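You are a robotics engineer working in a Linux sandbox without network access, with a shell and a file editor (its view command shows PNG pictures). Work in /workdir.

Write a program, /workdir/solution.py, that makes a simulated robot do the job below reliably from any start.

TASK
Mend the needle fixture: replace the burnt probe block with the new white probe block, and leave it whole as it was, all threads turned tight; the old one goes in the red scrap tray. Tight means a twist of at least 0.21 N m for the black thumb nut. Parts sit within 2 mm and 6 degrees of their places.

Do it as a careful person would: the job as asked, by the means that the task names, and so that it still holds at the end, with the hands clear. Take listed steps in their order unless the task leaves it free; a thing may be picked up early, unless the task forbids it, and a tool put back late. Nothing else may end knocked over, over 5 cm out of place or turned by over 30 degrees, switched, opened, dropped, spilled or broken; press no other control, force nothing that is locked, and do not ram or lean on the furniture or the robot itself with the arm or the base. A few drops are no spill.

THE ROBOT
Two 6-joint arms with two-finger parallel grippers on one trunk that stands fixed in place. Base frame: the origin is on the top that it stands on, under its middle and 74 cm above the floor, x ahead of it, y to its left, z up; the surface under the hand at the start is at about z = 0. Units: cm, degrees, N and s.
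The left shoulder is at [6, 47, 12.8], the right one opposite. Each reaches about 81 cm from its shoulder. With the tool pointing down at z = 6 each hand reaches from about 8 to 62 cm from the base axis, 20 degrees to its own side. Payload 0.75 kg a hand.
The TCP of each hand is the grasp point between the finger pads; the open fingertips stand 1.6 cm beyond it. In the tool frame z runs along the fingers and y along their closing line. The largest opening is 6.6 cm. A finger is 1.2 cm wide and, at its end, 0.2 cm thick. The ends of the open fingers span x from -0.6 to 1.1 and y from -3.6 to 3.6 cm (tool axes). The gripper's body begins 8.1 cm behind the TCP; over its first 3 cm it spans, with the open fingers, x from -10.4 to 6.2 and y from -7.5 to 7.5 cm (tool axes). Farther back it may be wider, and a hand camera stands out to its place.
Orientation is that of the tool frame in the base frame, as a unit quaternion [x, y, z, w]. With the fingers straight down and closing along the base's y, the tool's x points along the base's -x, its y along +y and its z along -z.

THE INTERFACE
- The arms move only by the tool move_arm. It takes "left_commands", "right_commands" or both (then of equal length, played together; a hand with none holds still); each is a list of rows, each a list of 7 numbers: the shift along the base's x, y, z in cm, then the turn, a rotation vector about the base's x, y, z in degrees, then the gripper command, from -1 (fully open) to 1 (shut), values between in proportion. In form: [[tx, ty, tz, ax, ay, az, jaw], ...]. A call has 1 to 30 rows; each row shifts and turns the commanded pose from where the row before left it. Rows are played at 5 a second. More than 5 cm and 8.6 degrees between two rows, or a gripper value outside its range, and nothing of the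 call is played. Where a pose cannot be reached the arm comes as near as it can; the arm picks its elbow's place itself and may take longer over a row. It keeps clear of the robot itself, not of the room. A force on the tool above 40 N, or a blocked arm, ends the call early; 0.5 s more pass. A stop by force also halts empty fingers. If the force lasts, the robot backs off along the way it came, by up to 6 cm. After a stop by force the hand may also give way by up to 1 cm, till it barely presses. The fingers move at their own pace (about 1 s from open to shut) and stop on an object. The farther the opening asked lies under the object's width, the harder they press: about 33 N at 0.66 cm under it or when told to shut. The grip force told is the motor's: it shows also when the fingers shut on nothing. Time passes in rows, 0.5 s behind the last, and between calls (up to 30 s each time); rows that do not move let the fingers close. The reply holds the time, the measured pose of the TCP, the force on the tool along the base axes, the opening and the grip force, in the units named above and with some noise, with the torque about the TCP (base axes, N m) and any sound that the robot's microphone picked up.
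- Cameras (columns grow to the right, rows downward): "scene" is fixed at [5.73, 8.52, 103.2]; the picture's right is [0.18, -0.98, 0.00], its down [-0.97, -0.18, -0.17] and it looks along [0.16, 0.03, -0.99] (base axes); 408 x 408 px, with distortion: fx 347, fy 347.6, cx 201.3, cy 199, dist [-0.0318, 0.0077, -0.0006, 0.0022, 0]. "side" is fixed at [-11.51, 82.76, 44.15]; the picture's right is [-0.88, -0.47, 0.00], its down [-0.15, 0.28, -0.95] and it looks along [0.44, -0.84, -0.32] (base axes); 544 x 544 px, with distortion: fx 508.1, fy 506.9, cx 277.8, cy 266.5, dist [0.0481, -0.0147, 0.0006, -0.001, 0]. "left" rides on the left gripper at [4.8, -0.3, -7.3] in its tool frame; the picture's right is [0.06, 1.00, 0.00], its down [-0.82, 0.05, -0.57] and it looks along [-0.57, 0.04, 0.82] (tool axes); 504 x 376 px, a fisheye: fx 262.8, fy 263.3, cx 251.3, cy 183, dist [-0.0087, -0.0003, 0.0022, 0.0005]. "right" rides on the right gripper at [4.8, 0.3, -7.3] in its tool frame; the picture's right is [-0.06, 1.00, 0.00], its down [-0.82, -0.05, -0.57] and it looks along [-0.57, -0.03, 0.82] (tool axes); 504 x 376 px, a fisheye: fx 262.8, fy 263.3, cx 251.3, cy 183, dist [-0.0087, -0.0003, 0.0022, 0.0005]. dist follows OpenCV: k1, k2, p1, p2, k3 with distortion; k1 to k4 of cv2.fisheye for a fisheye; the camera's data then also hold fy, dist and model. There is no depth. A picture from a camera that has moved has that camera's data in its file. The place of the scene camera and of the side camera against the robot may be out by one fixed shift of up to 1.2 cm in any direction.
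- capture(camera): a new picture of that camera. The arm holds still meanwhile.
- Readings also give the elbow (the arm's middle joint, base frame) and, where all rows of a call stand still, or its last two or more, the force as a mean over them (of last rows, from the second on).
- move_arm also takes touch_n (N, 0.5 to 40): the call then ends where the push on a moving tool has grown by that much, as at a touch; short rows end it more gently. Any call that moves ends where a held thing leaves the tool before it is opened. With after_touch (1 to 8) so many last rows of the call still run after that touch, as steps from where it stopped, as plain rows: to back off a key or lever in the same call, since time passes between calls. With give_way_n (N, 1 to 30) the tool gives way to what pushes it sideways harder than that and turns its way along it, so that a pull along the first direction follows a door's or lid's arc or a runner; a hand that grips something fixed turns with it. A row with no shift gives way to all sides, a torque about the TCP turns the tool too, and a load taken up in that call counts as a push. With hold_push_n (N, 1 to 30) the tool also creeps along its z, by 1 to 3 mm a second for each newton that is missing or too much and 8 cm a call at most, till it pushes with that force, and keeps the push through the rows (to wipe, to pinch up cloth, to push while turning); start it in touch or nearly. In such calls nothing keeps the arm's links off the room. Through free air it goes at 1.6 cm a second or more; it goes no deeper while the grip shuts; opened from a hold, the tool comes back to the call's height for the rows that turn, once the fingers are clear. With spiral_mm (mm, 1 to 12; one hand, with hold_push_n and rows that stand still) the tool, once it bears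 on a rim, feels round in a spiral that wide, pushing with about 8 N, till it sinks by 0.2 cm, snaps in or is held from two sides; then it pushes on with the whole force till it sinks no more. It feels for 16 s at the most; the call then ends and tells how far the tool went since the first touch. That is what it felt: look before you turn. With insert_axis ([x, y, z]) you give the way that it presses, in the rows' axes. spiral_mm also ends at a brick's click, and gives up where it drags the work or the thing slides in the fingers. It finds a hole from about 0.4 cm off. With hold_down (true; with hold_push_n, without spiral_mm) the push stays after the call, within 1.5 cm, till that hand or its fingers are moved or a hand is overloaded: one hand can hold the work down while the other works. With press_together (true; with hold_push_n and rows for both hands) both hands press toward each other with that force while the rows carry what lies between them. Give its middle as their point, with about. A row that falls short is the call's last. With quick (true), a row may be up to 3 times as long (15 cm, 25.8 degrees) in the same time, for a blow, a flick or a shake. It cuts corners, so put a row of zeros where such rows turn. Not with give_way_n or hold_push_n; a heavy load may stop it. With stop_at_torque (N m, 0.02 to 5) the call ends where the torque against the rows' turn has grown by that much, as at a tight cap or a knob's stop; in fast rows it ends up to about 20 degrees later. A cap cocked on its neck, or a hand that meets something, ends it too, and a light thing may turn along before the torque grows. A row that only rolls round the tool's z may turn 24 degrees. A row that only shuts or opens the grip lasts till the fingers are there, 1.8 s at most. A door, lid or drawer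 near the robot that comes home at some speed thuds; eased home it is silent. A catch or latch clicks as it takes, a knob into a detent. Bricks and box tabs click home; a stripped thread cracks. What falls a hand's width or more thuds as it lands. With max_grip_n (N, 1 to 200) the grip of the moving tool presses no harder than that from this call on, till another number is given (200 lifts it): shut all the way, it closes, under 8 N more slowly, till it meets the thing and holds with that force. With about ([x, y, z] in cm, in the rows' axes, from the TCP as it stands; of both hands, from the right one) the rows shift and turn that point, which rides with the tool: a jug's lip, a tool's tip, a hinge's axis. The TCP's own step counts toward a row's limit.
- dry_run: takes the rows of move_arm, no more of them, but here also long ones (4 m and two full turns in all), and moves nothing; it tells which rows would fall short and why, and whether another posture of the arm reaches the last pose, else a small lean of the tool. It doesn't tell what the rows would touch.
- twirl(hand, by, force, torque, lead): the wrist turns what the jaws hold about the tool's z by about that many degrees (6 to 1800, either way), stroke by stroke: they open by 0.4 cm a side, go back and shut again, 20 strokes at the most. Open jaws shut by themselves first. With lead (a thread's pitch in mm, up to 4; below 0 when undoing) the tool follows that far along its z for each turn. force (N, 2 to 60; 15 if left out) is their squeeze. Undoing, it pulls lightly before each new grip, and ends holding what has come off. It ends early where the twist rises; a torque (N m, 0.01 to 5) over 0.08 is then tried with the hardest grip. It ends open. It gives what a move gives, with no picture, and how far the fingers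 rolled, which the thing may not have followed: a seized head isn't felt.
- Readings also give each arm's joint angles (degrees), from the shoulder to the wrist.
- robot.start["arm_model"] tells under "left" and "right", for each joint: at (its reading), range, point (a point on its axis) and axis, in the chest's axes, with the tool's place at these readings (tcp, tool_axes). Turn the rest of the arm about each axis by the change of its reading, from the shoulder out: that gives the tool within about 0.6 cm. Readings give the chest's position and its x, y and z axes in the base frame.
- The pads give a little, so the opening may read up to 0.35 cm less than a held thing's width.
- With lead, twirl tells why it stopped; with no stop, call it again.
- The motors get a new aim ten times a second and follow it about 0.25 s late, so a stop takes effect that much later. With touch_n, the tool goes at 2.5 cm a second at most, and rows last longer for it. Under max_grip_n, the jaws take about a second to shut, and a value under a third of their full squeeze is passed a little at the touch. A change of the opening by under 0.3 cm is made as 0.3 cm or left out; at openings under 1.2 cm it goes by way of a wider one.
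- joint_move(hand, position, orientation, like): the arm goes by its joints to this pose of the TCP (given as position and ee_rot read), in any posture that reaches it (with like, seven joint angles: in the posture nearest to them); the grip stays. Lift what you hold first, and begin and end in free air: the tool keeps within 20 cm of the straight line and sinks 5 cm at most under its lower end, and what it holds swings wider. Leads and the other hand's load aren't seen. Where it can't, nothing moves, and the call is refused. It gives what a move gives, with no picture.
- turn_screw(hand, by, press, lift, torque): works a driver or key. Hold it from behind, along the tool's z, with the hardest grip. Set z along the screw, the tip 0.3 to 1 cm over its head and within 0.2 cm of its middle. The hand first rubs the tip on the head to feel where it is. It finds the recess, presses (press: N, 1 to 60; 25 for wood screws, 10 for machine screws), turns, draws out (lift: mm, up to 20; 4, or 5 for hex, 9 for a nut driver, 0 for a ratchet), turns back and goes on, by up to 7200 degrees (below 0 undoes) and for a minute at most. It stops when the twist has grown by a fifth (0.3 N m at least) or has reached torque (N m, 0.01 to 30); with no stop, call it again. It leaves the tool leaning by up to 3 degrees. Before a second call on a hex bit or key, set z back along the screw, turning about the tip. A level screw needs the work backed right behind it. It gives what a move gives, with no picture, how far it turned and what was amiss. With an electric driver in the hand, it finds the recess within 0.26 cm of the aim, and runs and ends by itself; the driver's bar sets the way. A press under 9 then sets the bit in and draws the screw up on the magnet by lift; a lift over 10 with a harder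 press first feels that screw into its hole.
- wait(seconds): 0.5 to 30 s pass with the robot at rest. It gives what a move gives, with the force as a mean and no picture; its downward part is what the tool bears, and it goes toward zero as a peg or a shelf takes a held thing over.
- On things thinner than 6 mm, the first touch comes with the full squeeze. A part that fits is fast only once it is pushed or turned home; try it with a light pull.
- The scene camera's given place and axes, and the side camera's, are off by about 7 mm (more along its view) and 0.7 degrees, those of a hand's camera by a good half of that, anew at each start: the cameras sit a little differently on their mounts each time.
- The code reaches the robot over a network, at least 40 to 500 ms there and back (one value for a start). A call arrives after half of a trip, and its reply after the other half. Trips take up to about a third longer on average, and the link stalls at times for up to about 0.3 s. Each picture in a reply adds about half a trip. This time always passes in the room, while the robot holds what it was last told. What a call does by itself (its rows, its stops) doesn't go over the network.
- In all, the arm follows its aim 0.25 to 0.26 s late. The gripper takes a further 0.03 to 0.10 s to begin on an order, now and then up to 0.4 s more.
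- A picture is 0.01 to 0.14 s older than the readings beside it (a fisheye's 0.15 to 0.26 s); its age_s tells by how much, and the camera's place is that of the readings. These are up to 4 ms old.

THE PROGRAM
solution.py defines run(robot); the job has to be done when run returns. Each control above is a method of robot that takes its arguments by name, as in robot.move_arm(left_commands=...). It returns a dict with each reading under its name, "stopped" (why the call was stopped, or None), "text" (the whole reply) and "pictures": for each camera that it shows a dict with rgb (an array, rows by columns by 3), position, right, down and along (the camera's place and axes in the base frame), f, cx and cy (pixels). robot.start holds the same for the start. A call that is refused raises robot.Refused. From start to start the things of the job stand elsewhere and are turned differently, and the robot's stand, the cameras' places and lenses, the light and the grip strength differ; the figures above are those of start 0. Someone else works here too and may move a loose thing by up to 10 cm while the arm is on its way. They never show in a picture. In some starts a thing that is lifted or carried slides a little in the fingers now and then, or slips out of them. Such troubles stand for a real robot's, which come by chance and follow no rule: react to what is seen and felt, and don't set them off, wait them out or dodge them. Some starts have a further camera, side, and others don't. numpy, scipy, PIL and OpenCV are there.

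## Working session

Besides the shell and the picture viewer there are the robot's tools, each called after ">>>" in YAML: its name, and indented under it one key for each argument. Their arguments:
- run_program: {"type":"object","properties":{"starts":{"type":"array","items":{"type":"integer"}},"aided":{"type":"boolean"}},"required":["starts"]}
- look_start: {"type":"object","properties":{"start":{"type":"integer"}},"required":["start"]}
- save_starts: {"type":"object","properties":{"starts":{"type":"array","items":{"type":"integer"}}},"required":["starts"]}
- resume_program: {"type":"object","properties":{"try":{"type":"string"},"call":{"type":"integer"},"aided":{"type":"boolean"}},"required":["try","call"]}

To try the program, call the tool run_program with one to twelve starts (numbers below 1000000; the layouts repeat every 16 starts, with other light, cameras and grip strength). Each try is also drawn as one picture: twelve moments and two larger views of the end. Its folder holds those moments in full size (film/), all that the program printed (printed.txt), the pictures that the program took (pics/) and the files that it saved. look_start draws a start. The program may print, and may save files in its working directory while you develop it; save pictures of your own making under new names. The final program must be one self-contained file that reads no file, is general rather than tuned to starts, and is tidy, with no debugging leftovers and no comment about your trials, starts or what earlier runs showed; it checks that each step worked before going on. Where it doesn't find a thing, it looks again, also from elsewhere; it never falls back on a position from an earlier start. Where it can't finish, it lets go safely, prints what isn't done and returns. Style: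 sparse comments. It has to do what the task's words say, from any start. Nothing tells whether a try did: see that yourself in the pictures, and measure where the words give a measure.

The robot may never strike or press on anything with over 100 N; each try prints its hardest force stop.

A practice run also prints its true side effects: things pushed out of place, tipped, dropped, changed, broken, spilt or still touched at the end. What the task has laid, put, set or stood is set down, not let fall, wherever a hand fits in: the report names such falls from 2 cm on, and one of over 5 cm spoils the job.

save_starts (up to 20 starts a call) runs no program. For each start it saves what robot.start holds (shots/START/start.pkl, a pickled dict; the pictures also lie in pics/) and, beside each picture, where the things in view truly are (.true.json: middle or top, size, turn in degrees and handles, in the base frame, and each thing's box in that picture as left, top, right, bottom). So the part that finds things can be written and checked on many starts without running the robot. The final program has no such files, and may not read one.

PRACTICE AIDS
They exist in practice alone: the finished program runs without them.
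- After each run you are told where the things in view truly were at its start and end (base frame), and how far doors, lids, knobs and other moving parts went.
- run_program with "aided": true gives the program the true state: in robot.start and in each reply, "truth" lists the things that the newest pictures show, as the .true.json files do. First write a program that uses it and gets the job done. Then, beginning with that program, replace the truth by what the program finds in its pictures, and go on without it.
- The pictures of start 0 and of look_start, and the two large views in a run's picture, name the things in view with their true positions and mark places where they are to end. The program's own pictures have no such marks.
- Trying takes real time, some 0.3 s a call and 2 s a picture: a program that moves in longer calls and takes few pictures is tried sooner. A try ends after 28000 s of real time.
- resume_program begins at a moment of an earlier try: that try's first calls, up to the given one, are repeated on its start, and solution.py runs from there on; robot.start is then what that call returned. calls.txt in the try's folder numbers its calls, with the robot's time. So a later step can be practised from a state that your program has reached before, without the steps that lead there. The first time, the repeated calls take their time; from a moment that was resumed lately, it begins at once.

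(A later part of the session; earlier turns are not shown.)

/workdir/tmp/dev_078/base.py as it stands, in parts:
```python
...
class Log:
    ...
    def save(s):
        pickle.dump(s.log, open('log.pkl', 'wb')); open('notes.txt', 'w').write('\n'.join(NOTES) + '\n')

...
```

>>> run_program:
  starts: [396,397,398,399,400,401,402,403,404,405,406,407]

```text
start 396: the program ran to its end; ended at 906 s after 421 calls; force stops 0; side effects: none; picture: runs/081_start396/film.png
truly, at the start (base frame, cm): needle fixture middle [38.0, 10.9, 3.5], turned -80.0 degrees; blue probe block middle [36.8, 15.7, 3.9], turned -80.0 degrees; white probe block middle [25.2, -6.4, 2.1], turned 119.0 degrees; yellow probe block middle [38.5, 5.9, 3.9], turned -80.0 degrees; green guide plate middle [37.7, 10.8, 4.3], turned -80.0 degrees; black thumb nut middle [36.2, 19.5, 6.4], turned -80.0 degrees; black thumb nut middle [39.2, 2.1, 6.4], turned -80.0 degrees; burnt probe block middle [37.7, 10.8, 3.9], turned -80.0 degrees; red scrap tray top [19.5, 12.5, 0.4], turned 60.0 degrees; red scrap tray middle [19.5, 12.5, 1.4], turned 60.0 degrees; fixture leaflet middle [60.1, -2.8, 13.3], turned -85.0 degrees
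truly, at the end (base frame, cm): needle fixture middle [37.6, 10.9, 3.5], turned -80.0 degrees; blue probe block middle [36.4, 15.7, 3.9], turned -80.0 degrees; white probe block middle [37.3, 10.9, 3.9], turned 100.0 degrees; yellow probe block middle [38.2, 5.9, 3.9], turned -80.0 degrees; green guide plate middle [37.3, 10.8, 4.3], turned -80.0 degrees; black thumb nut middle [35.8, 19.5, 6.4], turned 91.0 degrees; black thumb nut middle [38.8, 2.2, 6.4], turned 9.0 degrees; burnt probe block middle [19.5, 12.4, 2.5], turned -120.0 degrees; red scrap tray top [19.5, 12.4, 0.4], turned 60.0 degrees; red scrap tray middle [19.5, 12.4, 1.4], turned 60.0 degrees; needle bin middle [63.5, 57.0, 3.0], turned -90.0 degrees
nut tightened to 0.42 N m as read
nut tightened to 0.38 N m as read
The fixture is mended.

start 397: the program ran to its end; ended at 904 s after 481 calls; force stops 0; side effects: none; picture: runs/081_start397/film.png
truly, at the start (base frame, cm): needle fixture middle [28.4, 8.3, 3.5], turned -135.0 degrees; blue probe block middle [31.7, 12.1, 3.9], turned -135.0 degrees; white probe block middle [17.3, -24.1, 2.1], turned -89.0 degrees; yellow probe block middle [24.5, 5.1, 3.9], turned -135.0 degrees; green guide plate middle [28.1, 8.6, 4.3], turned -135.0 degrees; black thumb nut middle [34.4, 14.8, 6.4], turned -135.0 degrees; black thumb nut middle [21.8, 2.4, 6.4], turned -135.0 degrees; burnt probe block middle [28.1, 8.6, 3.9], turned -135.0 degrees; red scrap tray top [34.5, -15.7, 0.4], turned 95.0 degrees; red scrap tray middle [34.5, -15.7, 1.4], turned 95.0 degrees; fixture leaflet middle [53.7, -0.3, 13.3], turned -93.0 degrees
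truly, at the end (base frame, cm): needle fixture middle [28.2, 8.6, 3.5], turned -134.0 degrees; blue probe block middle [31.5, 12.4, 3.9], turned -134.0 degrees; white probe block middle [28.0, 8.8, 3.9], turned -134.0 degrees; yellow probe block middle [24.5, 5.2, 3.9], turned -134.0 degrees; green guide plate middle [28.0, 8.9, 4.3], turned -134.0 degrees; black thumb nut middle [34.1, 15.1, 6.4], turned 98.0 degrees; black thumb nut middle [21.9, 2.5, 6.4], turned 19.0 degrees; burnt probe block middle [34.4, -15.8, 2.5], turned 96.0 degrees; red scrap tray top [34.5, -15.7, 0.4], turned 95.0 degrees; red scrap tray middle [34.5, -15.7, 1.4], turned 95.0 degrees; needle bin middle [58.5, 47.0, 3.0], turned -90.0 degrees
nut tightened to 0.42 N m as read
nut tightened to 0.40 N m as read
The fixture is mended.

start 398: the program ran to its end; ended at 854 s after 531 calls; force stops 0; side effects: none; picture: runs/081_start398/film.png
truly, at the start (base frame, cm): needle fixture middle [28.9, 15.3, 3.5], turned -131.0 degrees; blue probe block middle [31.9, 19.3, 3.9], turned -131.0 degrees; white probe block middle [26.5, -18.7, 2.1], turned -132.0 degrees; yellow probe block middle [25.4, 11.7, 3.9], turned -131.0 degrees; green guide plate middle [28.7, 15.5, 4.3], turned -131.0 degrees; black thumb nut middle [34.4, 22.2, 6.4], turned -131.0 degrees; black thumb nut middle [22.9, 8.8, 6.4], turned -131.0 degrees; burnt probe block middle [28.7, 15.5, 3.9], turned -131.0 degrees; red scrap tray top [10.3, -16.3, 0.4], turned 69.0 degrees; fixture leaflet middle [53.6, 4.3, 13.3], turned -84.0 degrees; red scrap tray middle [10.3, -16.3, 1.4], turned 69.0 degrees
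truly, at the end (base frame, cm): needle fixture middle [28.3, 15.6, 3.5], turned -136.0 degrees; blue probe block middle [31.6, 19.3, 3.9], turned -136.0 degrees; white probe block middle [28.1, 15.8, 3.9], turned -136.0 degrees; yellow probe block middle [24.5, 12.3, 3.9], turned -136.0 degrees; green guide plate middle [28.0, 15.7, 4.3], turned -135.0 degrees; black thumb nut middle [34.3, 22.0, 6.4], turned -11.0 degrees; black thumb nut middle [21.8, 9.6, 6.4], turned -172.0 degrees; burnt probe block middle [10.3, -16.8, 2.5], turned -111.0 degrees; red scrap tray top [10.3, -16.3, 0.4], turned 69.0 degrees; red scrap tray middle [10.3, -16.3, 1.4], turned 69.0 degrees; needle bin middle [58.5, 57.0, 3.0], turned -90.0 degrees
stopped in row 9 (left hand): the held thing left the tool; the commanded pose is now the measured one
stopped in row 3 (left hand): the held thing left the tool; the commanded pose is now the measured one
nut tightened to 0.38 N m as read
nut tightened to 0.41 N m as read
The fixture is mended.

start 399: the program ran to its end; ended at 776 s after 432 calls; force stops 0; side effects: none; picture: runs/081_start399/film.png
truly, at the start (base frame, cm): needle fixture middle [34.4, -3.0, 3.5], turned -94.0 degrees; blue probe block middle [34.3, 2.0, 3.9], turned -94.0 degrees; white probe block middle [4.7, -11.4, 2.1], turned -160.0 degrees; yellow probe block middle [33.7, -8.0, 3.9], turned -94.0 degrees; green guide plate middle [34.0, -3.0, 4.3], turned -94.0 degrees; black thumb nut middle [34.6, 5.8, 6.4], turned -94.0 degrees; black thumb nut middle [33.5, -11.8, 6.4], turned -94.0 degrees; burnt probe block middle [34.0, -3.0, 3.9], turned -94.0 degrees; red scrap tray top [17.9, -6.1, 0.4], turned -121.0 degrees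; fixture leaflet middle [60.7, -2.9, 13.3], turned -89.0 degrees; red scrap tray middle [17.9, -6.1, 1.4], turned -121.0 degrees
truly, at the end (base frame, cm): needle fixture middle [33.8, -3.0, 3.5], turned -93.0 degrees; blue probe block middle [33.7, 2.0, 3.9], turned -93.0 degrees; white probe block middle [33.5, -2.9, 3.9], turned -93.0 degrees; yellow probe block middle [33.2, -8.0, 3.9], turned -93.0 degrees; green guide plate middle [33.5, -2.9, 4.3], turned -93.0 degrees; black thumb nut middle [33.9, 5.8, 6.4], turned 99.0 degrees; black thumb nut middle [33.0, -11.8, 6.4], turned 43.0 degrees; burnt probe block middle [17.7, -6.2, 2.5], turned -121.0 degrees; red scrap tray top [17.9, -6.1, 0.4], turned -121.0 degrees; needle bin middle [63.5, 42.0, 3.0], turned -90.0 degrees; red scrap tray middle [17.9, -6.1, 1.4], turned -121.0 degrees
nut tightened to 0.40 N m as read
nut tightened to 0.37 N m as read
The fixture is mended.

start 400: the program ran to its end; ended at 798 s after 450 calls; force stops 0; side effects: none; picture: runs/081_start400/film.png
truly, at the start (base frame, cm): needle fixture middle [28.0, 20.5, 3.5], turned -90.0 degrees; blue probe block middle [27.7, 25.5, 3.9], turned -90.0 degrees; white probe block middle [20.7, 0.4, 2.1], turned -17.0 degrees; yellow probe block middle [27.7, 15.5, 3.9], turned -90.0 degrees; green guide plate middle [27.7, 20.5, 4.3], turned -90.0 degrees; black thumb nut middle [27.7, 29.3, 6.4], turned -90.0 degrees; black thumb nut middle [27.7, 11.7, 6.4], turned -90.0 degrees; burnt probe block middle [27.7, 20.5, 3.9], turned -90.0 degrees; red scrap tray top [21.9, -22.4, 0.4], turned -136.0 degrees; fixture leaflet middle [51.0, 3.0, 13.3], turned -94.0 degrees; red scrap tray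 middle [21.9, -22.4, 1.4], turned -136.0 degrees; needle bin middle [58.5, 57.0, 3.0], turned -90.0 degrees
truly, at the end (base frame, cm): needle fixture middle [27.6, 20.5, 3.5], turned -89.0 degrees; blue probe block middle [27.2, 25.5, 3.9], turned -89.0 degrees; white probe block middle [27.3, 20.4, 3.9], turned -89.0 degrees; yellow probe block middle [27.4, 15.5, 3.9], turned -89.0 degrees; green guide plate middle [27.2, 20.5, 4.3], turned -89.0 degrees; black thumb nut middle [27.1, 29.3, 6.4], turned -167.0 degrees; black thumb nut middle [27.4, 11.7, 6.4], turned -145.0 degrees; burnt probe block middle [21.9, -22.5, 2.5], turned -136.0 degrees; red scrap tray top [21.9, -22.4, 0.4], turned -136.0 degrees; red scrap tray middle [21.9, -22.4, 1.4], turned -136.0 degrees; needle bin middle [58.5, 57.0, 3.0], turned -90.0 degrees
nut tightened to 0.37 N m as read
nut tightened to 0.41 N m as read
The fixture is mended.

start 401: the program ran to its end; ended at 822 s after 467 calls; force stops 0; side effects: none; picture: runs/081_start401/film.png
truly, at the start (base frame, cm): needle fixture middle [35.0, 8.2, 3.5], turned -101.0 degrees; blue probe block middle [35.5, 13.2, 3.9], turned -101.0 degrees; white probe block middle [13.5, -23.6, 2.1], turned -180.0 degrees; yellow probe block middle [33.7, 3.4, 3.9], turned -101.0 degrees; green guide plate middle [34.6, 8.3, 4.3], turned -101.0 degrees; black thumb nut middle [36.2, 16.9, 6.4], turned -101.0 degrees; black thumb nut middle [33.0, -0.4, 6.4], turned -101.0 degrees; burnt probe block middle [34.6, 8.3, 3.9], turned -101.0 degrees; red scrap tray top [17.7, -8.1, 0.4], turned -162.0 degrees; red scrap tray middle [17.7, -8.1, 1.4], turned -162.0 degrees; fixture leaflet middle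 [59.4, -4.6, 13.3], turned -90.0 degrees
truly, at the end (base frame, cm): needle fixture middle [34.9, 8.2, 3.5], turned -102.0 degrees; blue probe block middle [35.5, 13.1, 3.9], turned -102.0 degrees; white probe block middle [34.5, 8.2, 3.9], turned 78.0 degrees; yellow probe block middle [33.5, 3.3, 3.9], turned -102.0 degrees; green guide plate middle [34.4, 8.2, 4.3], turned -102.0 degrees; black thumb nut middle [36.3, 16.9, 6.4], turned 72.0 degrees; black thumb nut middle [32.7, -0.4, 6.4], turned 53.0 degrees; burnt probe block middle [17.7, -8.3, 2.5], turned -72.0 degrees; red scrap tray top [17.7, -8.1, 0.4], turned -162.0 degrees; needle bin middle [63.5, 52.0, 3.0], turned -90.0 degrees; red scrap tray middle [17.7, -8.1, 1.4], turned -162.0 degrees
nut tightened to 0.40 N m as read
nut tightened to 0.38 N m as read
The fixture is mended.

start 402: the program ran to its end; ended at 759 s after 456 calls; force stops 0; side effects: none; picture: runs/081_start402/film.png
truly, at the start (base frame, cm): needle fixture middle [31.6, 3.8, 3.5], turned -90.0 degrees; blue probe block middle [31.3, 8.8, 3.9], turned -90.0 degrees; white probe block middle [24.2, -23.4, 2.1], turned 140.0 degrees; yellow probe block middle [31.3, -1.2, 3.9], turned -90.0 degrees; green guide plate middle [31.3, 3.8, 4.3], turned -90.0 degrees; black thumb nut middle [31.3, 12.6, 6.4], turned -90.0 degrees; black thumb nut middle [31.3, -5.0, 6.4], turned -90.0 degrees; burnt probe block middle [31.3, 3.8, 3.9], turned -90.0 degrees; red scrap tray top [13.7, -6.3, 0.4], turned -112.0 degrees; fixture leaflet middle [55.7, -12.8, 13.3], turned -106.0 degrees; red scrap tray middle [13.7, -6.3, 1.4], turned -112.0 degrees
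truly, at the end (base frame, cm): needle fixture middle [31.0, 4.0, 3.5], turned -88.0 degrees; blue probe block middle [30.5, 9.0, 3.9], turned -88.0 degrees; white probe block middle [30.7, 4.0, 3.9], turned 92.0 degrees; yellow probe block middle [30.9, -1.0, 3.9], turned -88.0 degrees; green guide plate middle [30.7, 3.9, 4.3], turned -88.0 degrees; black thumb nut middle [30.4, 12.8, 6.4], turned 99.0 degrees; black thumb nut middle [31.0, -4.8, 6.4], turned 21.0 degrees; burnt probe block middle [13.7, -6.3, 2.5], turned -21.0 degrees; red scrap tray top [13.7, -6.3, 0.4], turned -112.0 degrees; needle bin middle [63.5, 42.0, 3.0], turned -90.0 degrees; fixture leaflet middle [55.7, -12.8, 13.3], turned -106.0 degrees; red scrap tray middle [13.7, -6.3, 1.4], turned -112.0 degrees
nut tightened to 0.37 N m as read
the thumb nut is not where it was
nut tightened to 0.43 N m as read
The fixture is mended.

start 403: the program ran to its end; ended at 878 s after 479 calls; force stops 0; side effects: none; picture: runs/081_start403/film.png
truly, at the start (base frame, cm): needle fixture middle [30.1, 7.6, 3.5], turned -97.0 degrees; blue probe block middle [30.3, 12.6, 3.9], turned -97.0 degrees; white probe block middle [17.9, -17.5, 2.1], turned -36.0 degrees; yellow probe block middle [29.1, 2.6, 3.9], turned -97.0 degrees; green guide plate middle [29.7, 7.6, 4.3], turned -97.0 degrees; black thumb nut middle [30.8, 16.3, 6.4], turned -97.0 degrees; black thumb nut middle [28.7, -1.1, 6.4], turned -97.0 degrees; burnt probe block middle [29.7, 7.6, 3.9], turned -97.0 degrees; red scrap tray top [3.0, -12.2, 0.4], turned -2.0 degrees; fixture leaflet middle [51.0, 1.0, 13.3], turned -97.0 degrees; red scrap tray middle [3.0, -12.2, 1.4], turned -2.0 degrees
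truly, at the end (base frame, cm): needle fixture middle [29.8, 7.7, 3.5], turned -96.0 degrees; blue probe block middle [29.9, 12.7, 3.9], turned -96.0 degrees; white probe block middle [29.4, 7.8, 3.9], turned -96.0 degrees; yellow probe block middle [28.9, 2.8, 3.9], turned -96.0 degrees; green guide plate middle [29.4, 7.7, 4.3], turned -96.0 degrees; black thumb nut middle [30.3, 16.5, 6.4], turned 27.0 degrees; black thumb nut middle [28.5, -1.0, 6.4], turned 124.0 degrees; burnt probe block middle [2.9, -13.5, 2.5], turned -2.0 degrees; red scrap tray top [3.0, -12.2, 0.4], turned -2.0 degrees; needle bin middle [58.5, 47.0, 3.0], turned -90.0 degrees; red scrap tray middle [3.0, -12.2, 1.4], turned -2.0 degrees
stopped in row 14 (left hand): the held thing left the tool; the commanded pose is now the measured one
stopped in row 7 (left hand): the held thing left the tool; the commanded pose is now the measured one
nut tightened to 0.38 N m as read
nut tightened to 0.48 N m as read
The fixture is mended.

start 404: the program ran to its end; ended at 820 s after 470 calls; force stops 0; side effects: none; picture: runs/081_start404/film.png
truly, at the start (base frame, cm): needle fixture middle [33.9, 5.7, 3.5], turned -92.0 degrees; blue probe block middle [33.8, 10.7, 3.9], turned -92.0 degrees; white probe block middle [26.6, -15.9, 2.1], turned -54.0 degrees; yellow probe block middle [33.4, 0.8, 3.9], turned -92.0 degrees; green guide plate middle [33.6, 5.8, 4.3], turned -92.0 degrees; black thumb nut middle [34.0, 14.5, 6.4], turned -92.0 degrees; black thumb nut middle [33.2, -3.0, 6.4], turned -92.0 degrees; burnt probe block middle [33.6, 5.8, 3.9], turned -92.0 degrees; red scrap tray top [19.1, -2.9, 0.4], turned 69.0 degrees; fixture leaflet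 middle [53.8, 6.8, 13.3], turned -88.0 degrees; red scrap tray middle [19.1, -2.9, 1.4], turned 69.0 degrees; needle bin middle [63.5, 47.0, 3.0], turned -90.0 degrees
truly, at the end (base frame, cm): needle fixture middle [33.8, 5.8, 3.5], turned -93.0 degrees; blue probe block middle [33.7, 10.8, 3.9], turned -93.0 degrees; white probe block middle [33.5, 5.8, 3.9], turned -94.0 degrees; yellow probe block middle [33.2, 0.8, 3.9], turned -93.0 degrees; green guide plate middle [33.5, 5.7, 4.3], turned -93.0 degrees; black thumb nut middle [33.9, 14.6, 6.4], turned 74.0 degrees; black thumb nut middle [33.0, -3.0, 6.4], turned 65.0 degrees; burnt probe block middle [19.1, -3.0, 2.5], turned -110.0 degrees; red scrap tray top [19.1, -2.9, 0.4], turned 69.0 degrees; needle bin middle [63.5, 47.0, 3.0], turned -90.0 degrees; red scrap tray middle [19.1, -2.9, 1.4], turned 69.0 degrees; fixture leaflet middle [53.8, 6.8, 13.3], turned -88.0 degrees
the white block is not where it was
nut tightened to 0.45 N m as read
nut tightened to 0.37 N m as read
The fixture is mended.

start 405: the program ran to its end; ended at 844 s after 466 calls; force stops 0; side effects: none; picture: runs/081_start405/film.png
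truly, at the start (base frame, cm): needle fixture middle [34.2, 1.5, 3.5], turned -98.0 degrees; blue probe block middle [34.5, 6.5, 3.9], turned -98.0 degrees; white probe block middle [32.5, -21.9, 2.1], turned 46.0 degrees; yellow probe block middle [33.1, -3.4, 3.9], turned -98.0 degrees; green guide plate middle [33.8, 1.5, 4.3], turned -98.0 degrees; black thumb nut middle [35.0, 10.3, 6.4], turned -98.0 degrees; black thumb nut middle [32.6, -7.2, 6.4], turned -98.0 degrees; burnt probe block middle [33.8, 1.5, 3.9], turned -98.0 degrees; red scrap tray top [15.9, -15.3, 0.4], turned -125.0 degrees; fixture leaflet middle [54.7, -8.0, 13.3], turned -89.0 degrees; red scrap tray middle [15.9, -15.3, 1.4], turned -125.0 degrees
truly, at the end (base frame, cm): needle fixture middle [33.9, 1.5, 3.5], turned -98.0 degrees; blue probe block middle [34.3, 6.5, 3.9], turned -99.0 degrees; white probe block middle [33.6, 1.6, 3.9], turned 81.0 degrees; yellow probe block middle [32.8, -3.4, 3.9], turned -98.0 degrees; green guide plate middle [33.6, 1.5, 4.3], turned -98.0 degrees; black thumb nut middle [34.9, 10.3, 6.4], turned 97.0 degrees; black thumb nut middle [32.3, -7.2, 6.4], turned 57.0 degrees; burnt probe block middle [15.9, -15.5, 2.5], turned -35.0 degrees; red scrap tray top [16.0, -15.3, 0.4], turned -125.0 degrees; needle bin middle [58.5, 42.0, 3.0], turned -90.0 degrees; red scrap tray middle [16.0, -15.3, 1.4], turned -125.0 degrees; fixture leaflet middle [54.7, -8.0, 13.3], turned -89.0 degrees
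nut tightened to 0.42 N m as read
nut tightened to 0.42 N m as read
The fixture is mended.

start 406: the program ran to its end; ended at 813 s after 461 calls; force stops 0; side effects: none; picture: runs/081_start406/film.png
truly, at the start (base frame, cm): needle fixture middle [22.2, 13.4, 3.5], turned -104.0 degrees; blue probe block middle [23.0, 18.3, 3.9], turned -104.0 degrees; white probe block middle [26.6, -12.3, 2.1], turned 66.0 degrees; yellow probe block middle [20.6, 8.6, 3.9], turned -104.0 degrees; green guide plate middle [21.8, 13.5, 4.3], turned -104.0 degrees; black thumb nut middle [23.9, 22.0, 6.4], turned -104.0 degrees; black thumb nut middle [19.8, 4.9, 6.4], turned -104.0 degrees; burnt probe block middle [21.8, 13.5, 3.9], turned -104.0 degrees; red scrap tray top [10.0, -13.9, 0.4], turned 94.0 degrees; fixture leaflet middle [46.1, -9.8, 13.3], turned -78.0 degrees; red scrap tray middle [10.0, -13.9, 1.4], turned 94.0 degrees; needle bin middle [58.5, 47.0, 3.0], turned -90.0 degrees
truly, at the end (base frame, cm): needle fixture middle [21.8, 13.6, 3.5], turned -104.0 degrees; blue probe block middle [22.7, 18.5, 3.9], turned -104.0 degrees; white probe block middle [21.5, 13.7, 3.9], turned 76.0 degrees; yellow probe block middle [20.3, 8.8, 3.9], turned -104.0 degrees; green guide plate middle [21.4, 13.7, 4.3], turned -104.0 degrees; black thumb nut middle [23.6, 22.2, 6.4], turned 127.0 degrees; black thumb nut middle [19.3, 5.1, 6.4], turned -119.0 degrees; burnt probe block middle [9.9, -15.3, 2.5], turned 4.0 degrees; red scrap tray top [10.0, -13.9, 0.4], turned 94.0 degrees; fixture leaflet middle [46.1, -9.8, 13.3], turned -78.0 degrees; red scrap tray middle [10.0, -13.9, 1.4], turned 94.0 degrees
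nut tightened to 0.46 N m as read
nut tightened to 0.38 N m as read
The fixture is mended.

start 407: the program ran to its end; ended at 827 s after 445 calls; force stops 0; side effects: none; picture: runs/081_start407/film.png
truly, at the start (base frame, cm): needle fixture middle [36.6, 2.5, 3.5], turned -85.0 degrees; blue probe block middle [35.8, 7.4, 3.9], turned -85.0 degrees; white probe block middle [26.5, -13.2, 2.1], turned 135.0 degrees; yellow probe block middle [36.7, -2.5, 3.9], turned -85.0 degrees; green guide plate middle [36.3, 2.5, 4.3], turned -85.0 degrees; black thumb nut middle [35.4, 11.2, 6.4], turned -85.0 degrees; black thumb nut middle [37.1, -6.3, 6.4], turned -85.0 degrees; burnt probe block middle [36.3, 2.5, 3.9], turned -85.0 degrees; red scrap tray top [14.3, 0.5, 0.4], turned -13.0 degrees; fixture leaflet middle [60.1, -8.8, 13.3], turned -89.0 degrees; red scrap tray middle [14.3, 0.5, 1.4], turned -13.0 degrees
truly, at the end (base frame, cm): needle fixture middle [36.3, 2.4, 3.5], turned -85.0 degrees; blue probe block middle [35.5, 7.4, 3.9], turned -85.0 degrees; white probe block middle [35.9, 2.4, 3.9], turned 95.0 degrees; yellow probe block middle [36.4, -2.6, 3.9], turned -85.0 degrees; green guide plate middle [35.9, 2.5, 4.3], turned -85.0 degrees; black thumb nut middle [35.2, 11.2, 6.4], turned 72.0 degrees; black thumb nut middle [36.7, -6.4, 6.4], turned 94.0 degrees; burnt probe block middle [15.4, 0.3, 2.5], turned -13.0 degrees; red scrap tray top [14.3, 0.5, 0.4], turned -13.0 degrees; needle bin middle [63.5, 52.0, 3.0], turned -90.0 degrees
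nut tightened to 0.40 N m as read
nut tightened to 0.40 N m as read
The fixture is mended.
```

```bash
cd /workdir && for s in 079_start373 080_start389 081_start398 081_start403; do echo == $s; grep -n -i "left the tool" runs/$s/calls.txt | cut -c1-200; done; head -5 runs/081_start403/calls.txt | cut -c1-200; ls runs/081_start403 runs/081_start403/pics | head -20; cat tmp/mont.py
```

```text
== 079_start373
== 080_start389
== 081_start398
== 081_start403
1 5.3 s move_arm
2 10.4 s move_arm
3 10.6 s capture
4 21.0 s move_arm
5 21.3 s capture
runs/081_start403:
calls.txt
film
film.png
pics
printed.txt
solution.py

runs/081_start403/pics:
000_left.json
000_left.png
000_right.json
000_right.png
000_scene.json
000_scene.png
000_side.json
000_side.png
005_scene.json
005_scene.png
008_right.json
import sys,glob
from PIL import Image, ImageDraw
run=sys.argv[1]; ns=sys.argv[2:]
W=Image.new('RGB',(504*3,376*((len(ns)+2)//3)))
for i,n in enumerate(ns):
    f=glob.glob(f'/workdir/runs/{run}/pics/{int(n):03d}_*.png')[0]
    im=Image.open(f).convert('RGB'); im.thumbnail((504,376)); ImageDraw.Draw(im).text((5,5),n,fill=(255,255,0)); W.paste(im,((i%3)*504,(i//3)*376))
W.save('/workdir/tmp/a.png')
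```

```bash
cd /workdir && python3 - <<'EOF'
import glob, os
from PIL import Image, ImageDraw
for run in ('081_start403',):
    fs=sorted(glob.glob(f'runs/{run}/pics/*_left.png')+glob.glob(f'runs/{run}/pics/*_right.png'))
    print(len(fs))
    fs=fs[2:]
    fs=fs[::2]
    cols=10; w,h=168,125
    W=Image.new('RGB',(w*cols,h*((len(fs)+cols-1)//cols)))
    for i,f in enumerate(fs):
        im=Image.open(f).convert('RGB').crop((100,0,420,238)).resize((w,h)); ImageDraw.Draw(im).text((2,2),os.path.basename(f)[:5],fill=(255,0,255)); W.paste(im,((i%cols)*w,(i//cols)*h))
    W.save('tmp/a.png')
EOF
```

```text
104
```

View /workdir/tmp/a.png

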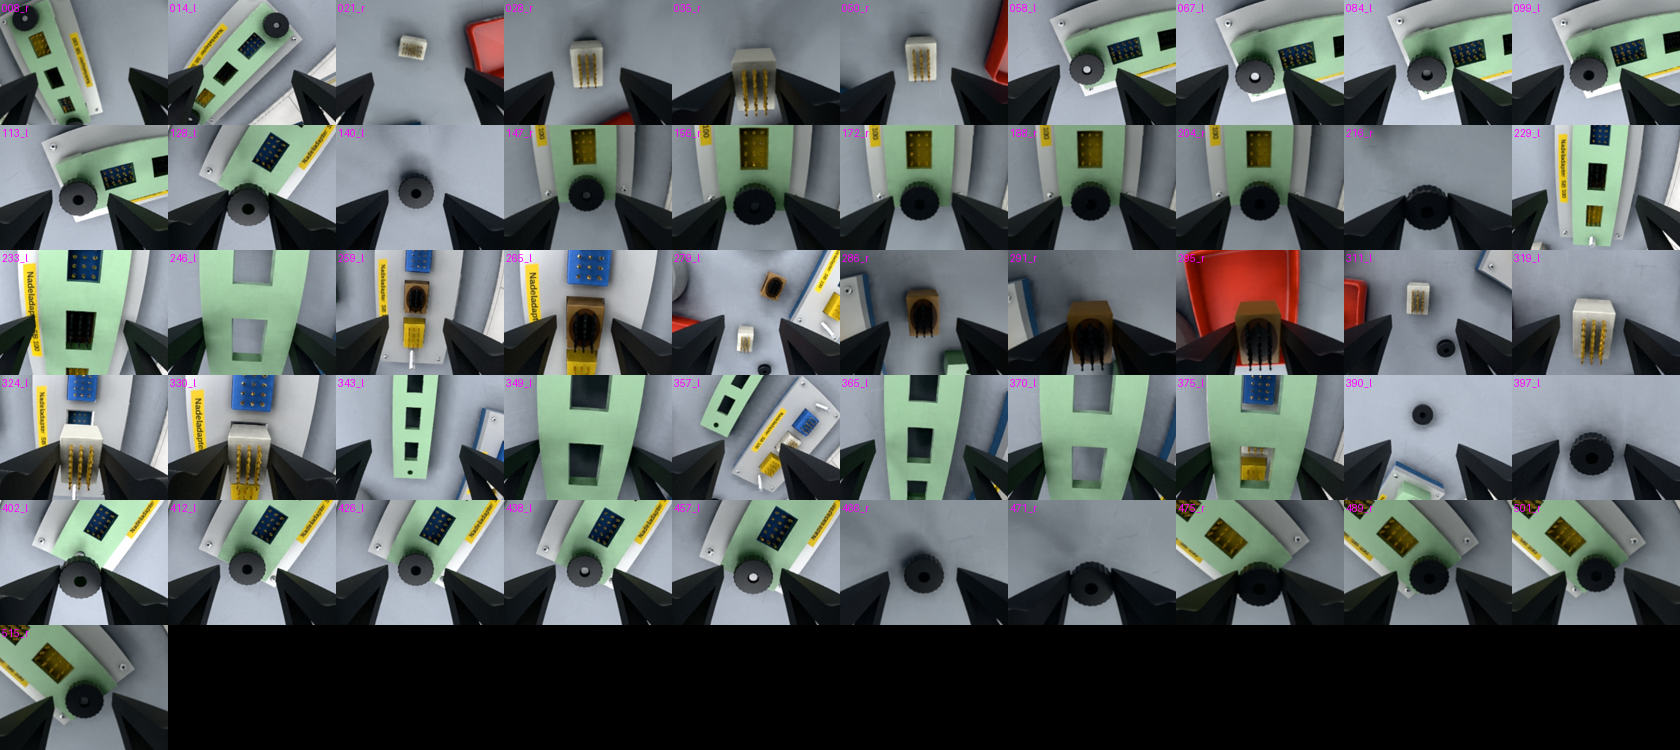

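>>> run_program:
  starts: [1008,2417,5234,10451,23332,47861,90246,150007,333336,512009,777770,999995]

```text
start 1008: the program ran to its end; ended at 908 s after 425 calls; force stops 0; side effects: none; picture: runs/082_start1008/film.png
truly, at the start (base frame, cm): needle fixture middle [28.0, 20.5, 3.5], turned -90.0 degrees; blue probe block middle [27.7, 25.5, 3.9], turned -90.0 degrees; white probe block middle [20.7, 0.4, 2.1], turned -17.0 degrees; yellow probe block middle [27.7, 15.5, 3.9], turned -90.0 degrees; green guide plate middle [27.7, 20.5, 4.3], turned -90.0 degrees; black thumb nut middle [27.7, 29.3, 6.4], turned -90.0 degrees; black thumb nut middle [27.7, 11.7, 6.4], turned -90.0 degrees; burnt probe block middle [27.7, 20.5, 3.9], turned -90.0 degrees; red scrap tray top [21.9, -22.4, 0.4], turned -136.0 degrees; red scrap tray middle [21.9, -22.4, 1.4], turned -136.0 degrees; fixture leaflet middle [51.0, 3.0, 13.3], turned -94.0 degrees; needle bin middle [58.5, 57.0, 3.0], turned -90.0 degrees
truly, at the end (base frame, cm): needle fixture middle [27.8, 20.5, 3.5], turned -89.0 degrees; blue probe block middle [27.4, 25.5, 3.9], turned -89.0 degrees; white probe block middle [27.5, 20.5, 3.9], turned -89.0 degrees; yellow probe block middle [27.6, 15.5, 3.9], turned -89.0 degrees; green guide plate middle [27.6, 20.4, 4.3], turned -89.0 degrees; black thumb nut middle [27.4, 29.3, 6.4], turned 178.0 degrees; black thumb nut middle [27.6, 11.7, 6.4], turned 34.0 degrees; burnt probe block middle [21.9, -22.6, 2.5], turned -136.0 degrees; red scrap tray top [21.9, -22.4, 0.4], turned -136.0 degrees; red scrap tray middle [21.9, -22.4, 1.4], turned -136.0 degrees; needle bin middle [58.5, 57.0, 3.0], turned -90.0 degrees
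nut tightened to 0.39 N m as read
nut tightened to 0.40 N m as read
The fixture is mended.

start 2417: the program ran to its end; ended at 803 s after 454 calls; force stops 0; side effects: none; picture: runs/082_start2417/film.png
truly, at the start (base frame, cm): needle fixture middle [35.0, 8.2, 3.5], turned -101.0 degrees; blue probe block middle [35.5, 13.2, 3.9], turned -101.0 degrees; white probe block middle [13.5, -23.6, 2.1], turned -180.0 degrees; yellow probe block middle [33.7, 3.4, 3.9], turned -101.0 degrees; green guide plate middle [34.6, 8.3, 4.3], turned -101.0 degrees; black thumb nut middle [36.2, 16.9, 6.4], turned -101.0 degrees; black thumb nut middle [33.0, -0.4, 6.4], turned -101.0 degrees; burnt probe block middle [34.6, 8.3, 3.9], turned -101.0 degrees; red scrap tray top [17.7, -8.1, 0.4], turned -162.0 degrees; red scrap tray middle [17.7, -8.1, 1.4], turned -162.0 degrees; fixture leaflet middle [59.4, -4.6, 13.3], turned -90.0 degrees
truly, at the end (base frame, cm): needle fixture middle [34.8, 8.2, 3.5], turned -101.0 degrees; blue probe block middle [35.4, 13.1, 3.9], turned -101.0 degrees; white probe block middle [34.5, 8.3, 3.9], turned 78.0 degrees; yellow probe block middle [33.4, 3.3, 3.9], turned -101.0 degrees; green guide plate middle [34.4, 8.3, 4.3], turned -101.0 degrees; black thumb nut middle [36.1, 16.9, 6.4], turned 38.0 degrees; black thumb nut middle [32.7, -0.4, 6.4], turned -2.0 degrees; burnt probe block middle [17.6, -8.2, 2.5], turned -71.0 degrees; red scrap tray top [17.7, -8.1, 0.4], turned -162.0 degrees; needle bin middle [63.5, 52.0, 3.0], turned -90.0 degrees; red scrap tray middle [17.7, -8.1, 1.4], turned -162.0 degrees
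nut tightened to 0.42 N m as read
nut tightened to 0.39 N m as read
The fixture is mended.

start 5234: the program ran to its end; ended at 710 s after 411 calls; force stops 0; side effects: none; picture: runs/082_start5234/film.png
truly, at the start (base frame, cm): needle fixture middle [31.6, 3.8, 3.5], turned -90.0 degrees; blue probe block middle [31.3, 8.8, 3.9], turned -90.0 degrees; white probe block middle [24.2, -23.4, 2.1], turned 140.0 degrees; yellow probe block middle [31.3, -1.2, 3.9], turned -90.0 degrees; green guide plate middle [31.3, 3.8, 4.3], turned -90.0 degrees; black thumb nut middle [31.3, 12.6, 6.4], turned -90.0 degrees; black thumb nut middle [31.3, -5.0, 6.4], turned -90.0 degrees; burnt probe block middle [31.3, 3.8, 3.9], turned -90.0 degrees; red scrap tray top [13.7, -6.3, 0.4], turned -112.0 degrees; fixture leaflet middle [55.7, -12.8, 13.3], turned -106.0 degrees; red scrap tray middle [13.7, -6.3, 1.4], turned -112.0 degrees
truly, at the end (base frame, cm): needle fixture middle [31.5, 3.9, 3.5], turned -90.0 degrees; blue probe block middle [31.2, 8.8, 3.9], turned -90.0 degrees; white probe block middle [31.2, 3.9, 3.9], turned 90.0 degrees; yellow probe block middle [31.2, -1.1, 3.9], turned -90.0 degrees; green guide plate middle [31.2, 3.8, 4.3], turned -90.0 degrees; black thumb nut middle [31.1, 12.7, 6.4], turned 97.0 degrees; black thumb nut middle [31.2, -4.9, 6.4], turned 32.0 degrees; burnt probe block middle [13.7, -6.3, 2.5], turned -22.0 degrees; red scrap tray top [13.7, -6.3, 0.4], turned -112.0 degrees; needle bin middle [63.5, 42.0, 3.0], turned -90.0 degrees; fixture leaflet middle [55.7, -12.8, 13.3], turned -106.0 degrees; red scrap tray middle [13.7, -6.3, 1.4], turned -112.0 degrees
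nut tightened to 0.44 N m as read
nut tightened to 0.37 N m as read
The fixture is mended.

start 10451: the program ran to its end; ended at 742 s after 441 calls; force stops 0; side effects: none; picture: runs/082_start10451/film.png
truly, at the start (base frame, cm): needle fixture middle [30.1, 7.6, 3.5], turned -97.0 degrees; blue probe block middle [30.3, 12.6, 3.9], turned -97.0 degrees; white probe block middle [17.9, -17.5, 2.1], turned -36.0 degrees; yellow probe block middle [29.1, 2.6, 3.9], turned -97.0 degrees; green guide plate middle [29.7, 7.6, 4.3], turned -97.0 degrees; black thumb nut middle [30.8, 16.3, 6.4], turned -97.0 degrees; black thumb nut middle [28.7, -1.1, 6.4], turned -97.0 degrees; burnt probe block middle [29.7, 7.6, 3.9], turned -97.0 degrees; red scrap tray top [3.0, -12.2, 0.4], turned -2.0 degrees; fixture leaflet middle [51.0, 1.0, 13.3], turned -97.0 degrees; red scrap tray middle [3.0, -12.2, 1.4], turned -2.0 degrees; needle bin middle [58.5, 47.0, 3.0], turned -90.0 degrees
truly, at the end (base frame, cm): needle fixture middle [30.0, 7.6, 3.5], turned -97.0 degrees; blue probe block middle [30.3, 12.6, 3.9], turned -97.0 degrees; white probe block middle [29.7, 7.7, 3.9], turned -97.0 degrees; yellow probe block middle [29.1, 2.7, 3.9], turned -97.0 degrees; green guide plate middle [29.6, 7.7, 4.3], turned -97.0 degrees; black thumb nut middle [30.7, 16.4, 6.4], turned 70.0 degrees; black thumb nut middle [28.6, -1.1, 6.4], turned 29.0 degrees; burnt probe block middle [3.0, -13.8, 2.5], turned -2.0 degrees; red scrap tray top [3.0, -12.2, 0.4], turned -2.0 degrees; needle bin middle [58.5, 47.0, 3.0], turned -90.0 degrees; red scrap tray middle [3.0, -12.2, 1.4], turned -2.0 degrees
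nut tightened to 0.43 N m as read
nut tightened to 0.48 N m as read
The fixture is mended.

start 23332: the program ran to its end; ended at 876 s after 462 calls; force stops 0; side effects: none; picture: runs/082_start23332/film.png
truly, at the start (base frame, cm): needle fixture middle [33.9, 5.7, 3.5], turned -92.0 degrees; blue probe block middle [33.8, 10.7, 3.9], turned -92.0 degrees; white probe block middle [26.6, -15.9, 2.1], turned -54.0 degrees; yellow probe block middle [33.4, 0.8, 3.9], turned -92.0 degrees; green guide plate middle [33.6, 5.8, 4.3], turned -92.0 degrees; black thumb nut middle [34.0, 14.5, 6.4], turned -92.0 degrees; black thumb nut middle [33.2, -3.0, 6.4], turned -92.0 degrees; burnt probe block middle [33.6, 5.8, 3.9], turned -92.0 degrees; red scrap tray top [19.1, -2.9, 0.4], turned 69.0 degrees; fixture leaflet middle [53.8, 6.8, 13.3], turned -88.0 degrees; red scrap tray middle [19.1, -2.9, 1.4], turned 69.0 degrees
truly, at the end (base frame, cm): needle fixture middle [33.9, 5.8, 3.5], turned -92.0 degrees; blue probe block middle [33.8, 10.8, 3.9], turned -92.0 degrees; white probe block middle [33.5, 5.9, 3.9], turned -92.0 degrees; yellow probe block middle [33.3, 0.9, 3.9], turned -92.0 degrees; green guide plate middle [33.5, 5.9, 4.3], turned -92.0 degrees; black thumb nut middle [33.9, 14.6, 6.4], turned 69.0 degrees; black thumb nut middle [33.2, -3.0, 6.4], turned 46.0 degrees; burnt probe block middle [19.2, -2.6, 2.5], turned -111.0 degrees; red scrap tray top [19.1, -2.9, 0.4], turned 69.0 degrees; needle bin middle [63.5, 47.0, 3.0], turned -90.0 degrees; red scrap tray middle [19.1, -2.9, 1.4], turned 69.0 degrees; fixture leaflet middle [53.8, 6.8, 13.3], turned -88.0 degrees
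nut tightened to 0.39 N m as read
nut tightened to 0.39 N m as read
The fixture is mended.

start 47861: the program ran to its end; ended at 743 s after 456 calls; force stops 0; side effects: none; picture: runs/082_start47861/film.png
truly, at the start (base frame, cm): needle fixture middle [34.2, 1.5, 3.5], turned -98.0 degrees; blue probe block middle [34.5, 6.5, 3.9], turned -98.0 degrees; white probe block middle [32.5, -21.9, 2.1], turned 46.0 degrees; yellow probe block middle [33.1, -3.4, 3.9], turned -98.0 degrees; green guide plate middle [33.8, 1.5, 4.3], turned -98.0 degrees; black thumb nut middle [35.0, 10.3, 6.4], turned -98.0 degrees; black thumb nut middle [32.6, -7.2, 6.4], turned -98.0 degrees; burnt probe block middle [33.8, 1.5, 3.9], turned -98.0 degrees; red scrap tray top [15.9, -15.3, 0.4], turned -125.0 degrees; red scrap tray middle [15.9, -15.3, 1.4], turned -125.0 degrees; fixture leaflet middle [54.7, -8.0, 13.3], turned -89.0 degrees
truly, at the end (base frame, cm): needle fixture middle [34.0, 1.5, 3.5], turned -98.0 degrees; blue probe block middle [34.3, 6.5, 3.9], turned -98.0 degrees; white probe block middle [33.7, 1.5, 3.9], turned 82.0 degrees; yellow probe block middle [32.9, -3.4, 3.9], turned -98.0 degrees; green guide plate middle [33.6, 1.6, 4.3], turned -98.0 degrees; black thumb nut middle [34.9, 10.2, 6.4], turned 93.0 degrees; black thumb nut middle [32.4, -7.2, 6.4], turned 43.0 degrees; burnt probe block middle [15.9, -15.5, 2.5], turned -35.0 degrees; red scrap tray top [16.0, -15.3, 0.4], turned -125.0 degrees; needle bin middle [58.5, 42.0, 3.0], turned -90.0 degrees; red scrap tray middle [16.0, -15.3, 1.4], turned -125.0 degrees; fixture leaflet middle [54.7, -8.0, 13.3], turned -89.0 degrees
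nut tightened to 0.48 N m as read
nut tightened to 0.39 N m as read
The fixture is mended.

start 90246: the program ran to its end; ended at 759 s after 444 calls; force stops 0; side effects: none; picture: runs/082_start90246/film.png
truly, at the start (base frame, cm): needle fixture middle [22.2, 13.4, 3.5], turned -104.0 degrees; blue probe block middle [23.0, 18.3, 3.9], turned -104.0 degrees; white probe block middle [26.6, -12.3, 2.1], turned 66.0 degrees; yellow probe block middle [20.6, 8.6, 3.9], turned -104.0 degrees; green guide plate middle [21.8, 13.5, 4.3], turned -104.0 degrees; black thumb nut middle [23.9, 22.0, 6.4], turned -104.0 degrees; black thumb nut middle [19.8, 4.9, 6.4], turned -104.0 degrees; burnt probe block middle [21.8, 13.5, 3.9], turned -104.0 degrees; red scrap tray top [10.0, -13.9, 0.4], turned 94.0 degrees; fixture leaflet middle [46.1, -9.8, 13.3], turned -78.0 degrees; red scrap tray middle [10.0, -13.9, 1.4], turned 94.0 degrees
truly, at the end (base frame, cm): needle fixture middle [22.0, 13.5, 3.5], turned -103.0 degrees; blue probe block middle [22.8, 18.4, 3.9], turned -103.0 degrees; white probe block middle [21.7, 13.6, 3.9], turned 76.0 degrees; yellow probe block middle [20.5, 8.7, 3.9], turned -103.0 degrees; green guide plate middle [21.7, 13.6, 4.3], turned -103.0 degrees; black thumb nut middle [23.7, 22.1, 6.4], turned 150.0 degrees; black thumb nut middle [19.6, 5.0, 6.4], turned 96.0 degrees; burnt probe block middle [10.0, -15.6, 2.5], turned -175.0 degrees; red scrap tray top [10.0, -13.9, 0.4], turned 94.0 degrees; fixture leaflet middle [46.1, -9.8, 13.3], turned -78.0 degrees; red scrap tray middle [10.0, -13.9, 1.4], turned 94.0 degrees
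nut tightened to 0.39 N m as read
nut tightened to 0.37 N m as read
The fixture is mended.

start 150007: the program ran to its end; ended at 832 s after 498 calls; force stops 0; side effects: none; picture: runs/082_start150007/film.png
truly, at the start (base frame, cm): needle fixture middle [36.6, 2.5, 3.5], turned -85.0 degrees; blue probe block middle [35.8, 7.4, 3.9], turned -85.0 degrees; white probe block middle [26.5, -13.2, 2.1], turned 135.0 degrees; yellow probe block middle [36.7, -2.5, 3.9], turned -85.0 degrees; green guide plate middle [36.3, 2.5, 4.3], turned -85.0 degrees; black thumb nut middle [35.4, 11.2, 6.4], turned -85.0 degrees; black thumb nut middle [37.1, -6.3, 6.4], turned -85.0 degrees; burnt probe block middle [36.3, 2.5, 3.9], turned -85.0 degrees; red scrap tray top [14.3, 0.5, 0.4], turned -13.0 degrees; red scrap tray middle [14.3, 0.5, 1.4], turned -13.0 degrees; fixture leaflet middle [60.1, -8.8, 13.3], turned -89.0 degrees
truly, at the end (base frame, cm): needle fixture middle [36.3, 2.5, 3.5], turned -84.0 degrees; blue probe block middle [35.5, 7.4, 3.9], turned -84.0 degrees; white probe block middle [36.0, 2.5, 3.9], turned 96.0 degrees; yellow probe block middle [36.5, -2.5, 3.9], turned -84.0 degrees; green guide plate middle [36.0, 2.4, 4.3], turned -84.0 degrees; black thumb nut middle [35.1, 11.2, 6.4], turned 78.0 degrees; black thumb nut middle [36.9, -6.3, 6.4], turned 39.0 degrees; burnt probe block middle [15.7, 0.6, 2.5], turned -13.0 degrees; red scrap tray top [14.3, 0.5, 0.4], turned -13.0 degrees; needle bin middle [63.5, 52.0, 3.0], turned -90.0 degrees
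stopped in row 8 (left hand): the held thing left the tool; the commanded pose is now the measured one
nut tightened to 0.41 N m as read
nut tightened to 0.43 N m as read
The fixture is mended.

start 333336: the program ran to its end; ended at 750 s after 422 calls; force stops 0; side effects: none; picture: runs/082_start333336/film.png
truly, at the start (base frame, cm): needle fixture middle [35.8, 15.1, 3.5], turned -102.0 degrees; blue probe block middle [36.5, 20.1, 3.9], turned -102.0 degrees; white probe block middle [20.4, -5.5, 2.1], turned -49.0 degrees; yellow probe block middle [34.3, 10.3, 3.9], turned -102.0 degrees; green guide plate middle [35.4, 15.2, 4.3], turned -102.0 degrees; black thumb nut middle [37.3, 23.8, 6.4], turned -102.0 degrees; black thumb nut middle [33.5, 6.6, 6.4], turned -102.0 degrees; burnt probe block middle [35.4, 15.2, 3.9], turned -102.0 degrees; red scrap tray top [15.8, 8.2, 0.4], turned 94.0 degrees; red scrap tray middle [15.8, 8.2, 1.4], turned 94.0 degrees; fixture leaflet middle [56.9, 6.4, 13.3], turned -85.0 degrees
truly, at the end (base frame, cm): needle fixture middle [35.5, 15.3, 3.5], turned -102.0 degrees; blue probe block middle [36.1, 20.3, 3.9], turned -102.0 degrees; white probe block middle [35.2, 15.4, 3.9], turned -102.0 degrees; yellow probe block middle [34.1, 10.5, 3.9], turned -102.0 degrees; green guide plate middle [35.2, 15.3, 4.3], turned -102.0 degrees; black thumb nut middle [36.9, 24.0, 6.4], turned 85.0 degrees; black thumb nut middle [33.3, 6.8, 6.4], turned -117.0 degrees; burnt probe block middle [15.8, 8.6, 2.5], turned -85.0 degrees; red scrap tray top [15.8, 8.2, 0.4], turned 94.0 degrees; red scrap tray middle [15.8, 8.2, 1.4], turned 94.0 degrees; needle bin middle [63.5, 57.0, 3.0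], turned -90.0 degrees
nut tightened to 0.39 N m as read
nut tightened to 0.38 N m as read
The fixture is mended.

start 512009: the program ran to its end; ended at 896 s after 456 calls; force stops 0; side effects: none; picture: runs/082_start512009/film.png
truly, at the start (base frame, cm): needle fixture middle [27.1, 15.4, 3.5], turned -56.0 degrees; blue probe block middle [24.0, 19.4, 3.9], turned -56.0 degrees; white probe block middle [27.7, -7.4, 2.1], turned -104.0 degrees; yellow probe block middle [29.6, 11.1, 3.9], turned -56.0 degrees; green guide plate middle [26.8, 15.2, 4.3], turned -56.0 degrees; black thumb nut middle [21.9, 22.5, 6.4], turned -56.0 degrees; black thumb nut middle [31.8, 7.9, 6.4], turned -56.0 degrees; burnt probe block middle [26.8, 15.2, 3.9], turned -56.0 degrees; red scrap tray top [15.5, -12.6, 0.4], turned -141.0 degrees; fixture leaflet middle [51.7, 8.4, 13.3], turned -94.0 degrees; red scrap tray middle [15.5, -12.6, 1.4], turned -141.0 degrees
truly, at the end (base frame, cm): needle fixture middle [27.0, 15.7, 3.5], turned -56.0 degrees; blue probe block middle [23.9, 19.7, 3.9], turned -56.0 degrees; white probe block middle [26.7, 15.5, 3.9], turned -56.0 degrees; yellow probe block middle [29.5, 11.3, 3.9], turned -56.0 degrees; green guide plate middle [26.7, 15.5, 4.3], turned -56.0 degrees; black thumb nut middle [21.8, 22.8, 6.4], turned 166.0 degrees; black thumb nut middle [31.6, 8.2, 6.4], turned -34.0 degrees; burnt probe block middle [15.5, -12.7, 2.5], turned 39.0 degrees; red scrap tray top [15.5, -12.6, 0.4], turned -141.0 degrees; needle bin middle [58.5, 57.0, 3.0], turned -90.0 degrees; red scrap tray middle [15.5, -12.6, 1.4], turned -141.0 degrees; fixture leaflet middle [51.7, 8.4, 13.3], turned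 -94.0 degrees
nut tightened to 0.38 N m as read
nut tightened to 0.38 N m as read
The fixture is mended.

start 777770: the program ran to its end; ended at 827 s after 504 calls; force stops 0; side effects: none; picture: runs/082_start777770/film.png
truly, at the start (base frame, cm): needle fixture middle [35.7, 10.3, 3.5], turned -92.0 degrees; blue probe block middle [35.6, 15.3, 3.9], turned -92.0 degrees; white probe block middle [11.8, -27.7, 2.1], turned -170.0 degrees; yellow probe block middle [35.2, 5.3, 3.9], turned -92.0 degrees; green guide plate middle [35.4, 10.3, 4.3], turned -92.0 degrees; black thumb nut middle [35.8, 19.1, 6.4], turned -92.0 degrees; black thumb nut middle [35.0, 1.5, 6.4], turned -92.0 degrees; burnt probe block middle [35.4, 10.3, 3.9], turned -92.0 degrees; red scrap tray top [26.7, -16.2, 0.4], turned -9.0 degrees; red scrap tray middle [26.7, -16.2, 1.4], turned -9.0 degrees; fixture leaflet middle [55.0, 4.6, 13.3], turned -85.0 degrees
truly, at the end (base frame, cm): needle fixture middle [35.6, 10.2, 3.5], turned -94.0 degrees; blue probe block middle [35.5, 15.2, 3.9], turned -94.0 degrees; white probe block middle [35.2, 10.2, 3.9], turned 86.0 degrees; yellow probe block middle [34.9, 5.2, 3.9], turned -94.0 degrees; green guide plate middle [35.2, 10.1, 4.3], turned -94.0 degrees; black thumb nut middle [35.8, 19.0, 6.4], turned 73.0 degrees; black thumb nut middle [34.6, 1.4, 6.4], turned 5.0 degrees; burnt probe block middle [26.4, -16.7, 2.5], turned -99.0 degrees; red scrap tray top [26.7, -16.2, 0.4], turned -9.0 degrees; red scrap tray middle [26.7, -16.2, 1.4], turned -9.0 degrees; needle bin middle [63.5, 47.0, 3.0], turned -90.0 degrees
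nut tightened to 0.41 N m as read
the thumb nut is not where it was
nut tightened to 0.39 N m as read
The fixture is mended.

start 999995: the program ran to its end; ended at 855 s after 416 calls; force stops 0; side effects: none; picture: runs/082_start999995/film.png
truly, at the start (base frame, cm): needle fixture middle [33.7, 22.3, 3.5], turned -120.0 degrees; blue probe block middle [35.9, 26.8, 3.9], turned -120.0 degrees; white probe block middle [23.5, -8.8, 2.1], turned -4.0 degrees; yellow probe block middle [30.9, 18.2, 3.9], turned -120.0 degrees; green guide plate middle [33.4, 22.5, 4.3], turned -120.0 degrees; black thumb nut middle [37.9, 30.1, 6.4], turned -120.0 degrees; black thumb nut middle [29.0, 14.9, 6.4], turned -120.0 degrees; burnt probe block middle [33.4, 22.5, 3.9], turned -120.0 degrees; red scrap tray top [31.3, 1.0, 0.4], turned -10.0 degrees; needle bin middle [63.5, 57.0, 3.0], turned -90.0 degrees; fixture leaflet middle [59.5, 3.6, 13.3], turned -84.0 degrees
truly, at the end (base frame, cm): needle fixture middle [33.5, 22.5, 3.5], turned -120.0 degrees; blue probe block middle [35.7, 27.0, 3.9], turned -120.0 degrees; white probe block middle [33.3, 22.7, 3.9], turned 60.0 degrees; yellow probe block middle [30.7, 18.3, 3.9], turned -120.0 degrees; green guide plate middle [33.3, 22.7, 4.3], turned -120.0 degrees; black thumb nut middle [37.6, 30.3, 6.4], turned -165.0 degrees; black thumb nut middle [28.9, 15.0, 6.4], turned -36.0 degrees; burnt probe block middle [31.4, 1.0, 2.5], turned -100.0 degrees; red scrap tray top [31.3, 1.0, 0.4], turned -10.0 degrees; needle bin middle [63.5, 57.0, 3.0], turned -90.0 degrees
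nut tightened to 0.39 N m as read
nut tightened to 0.42 N m as read
The fixture is mended.
```

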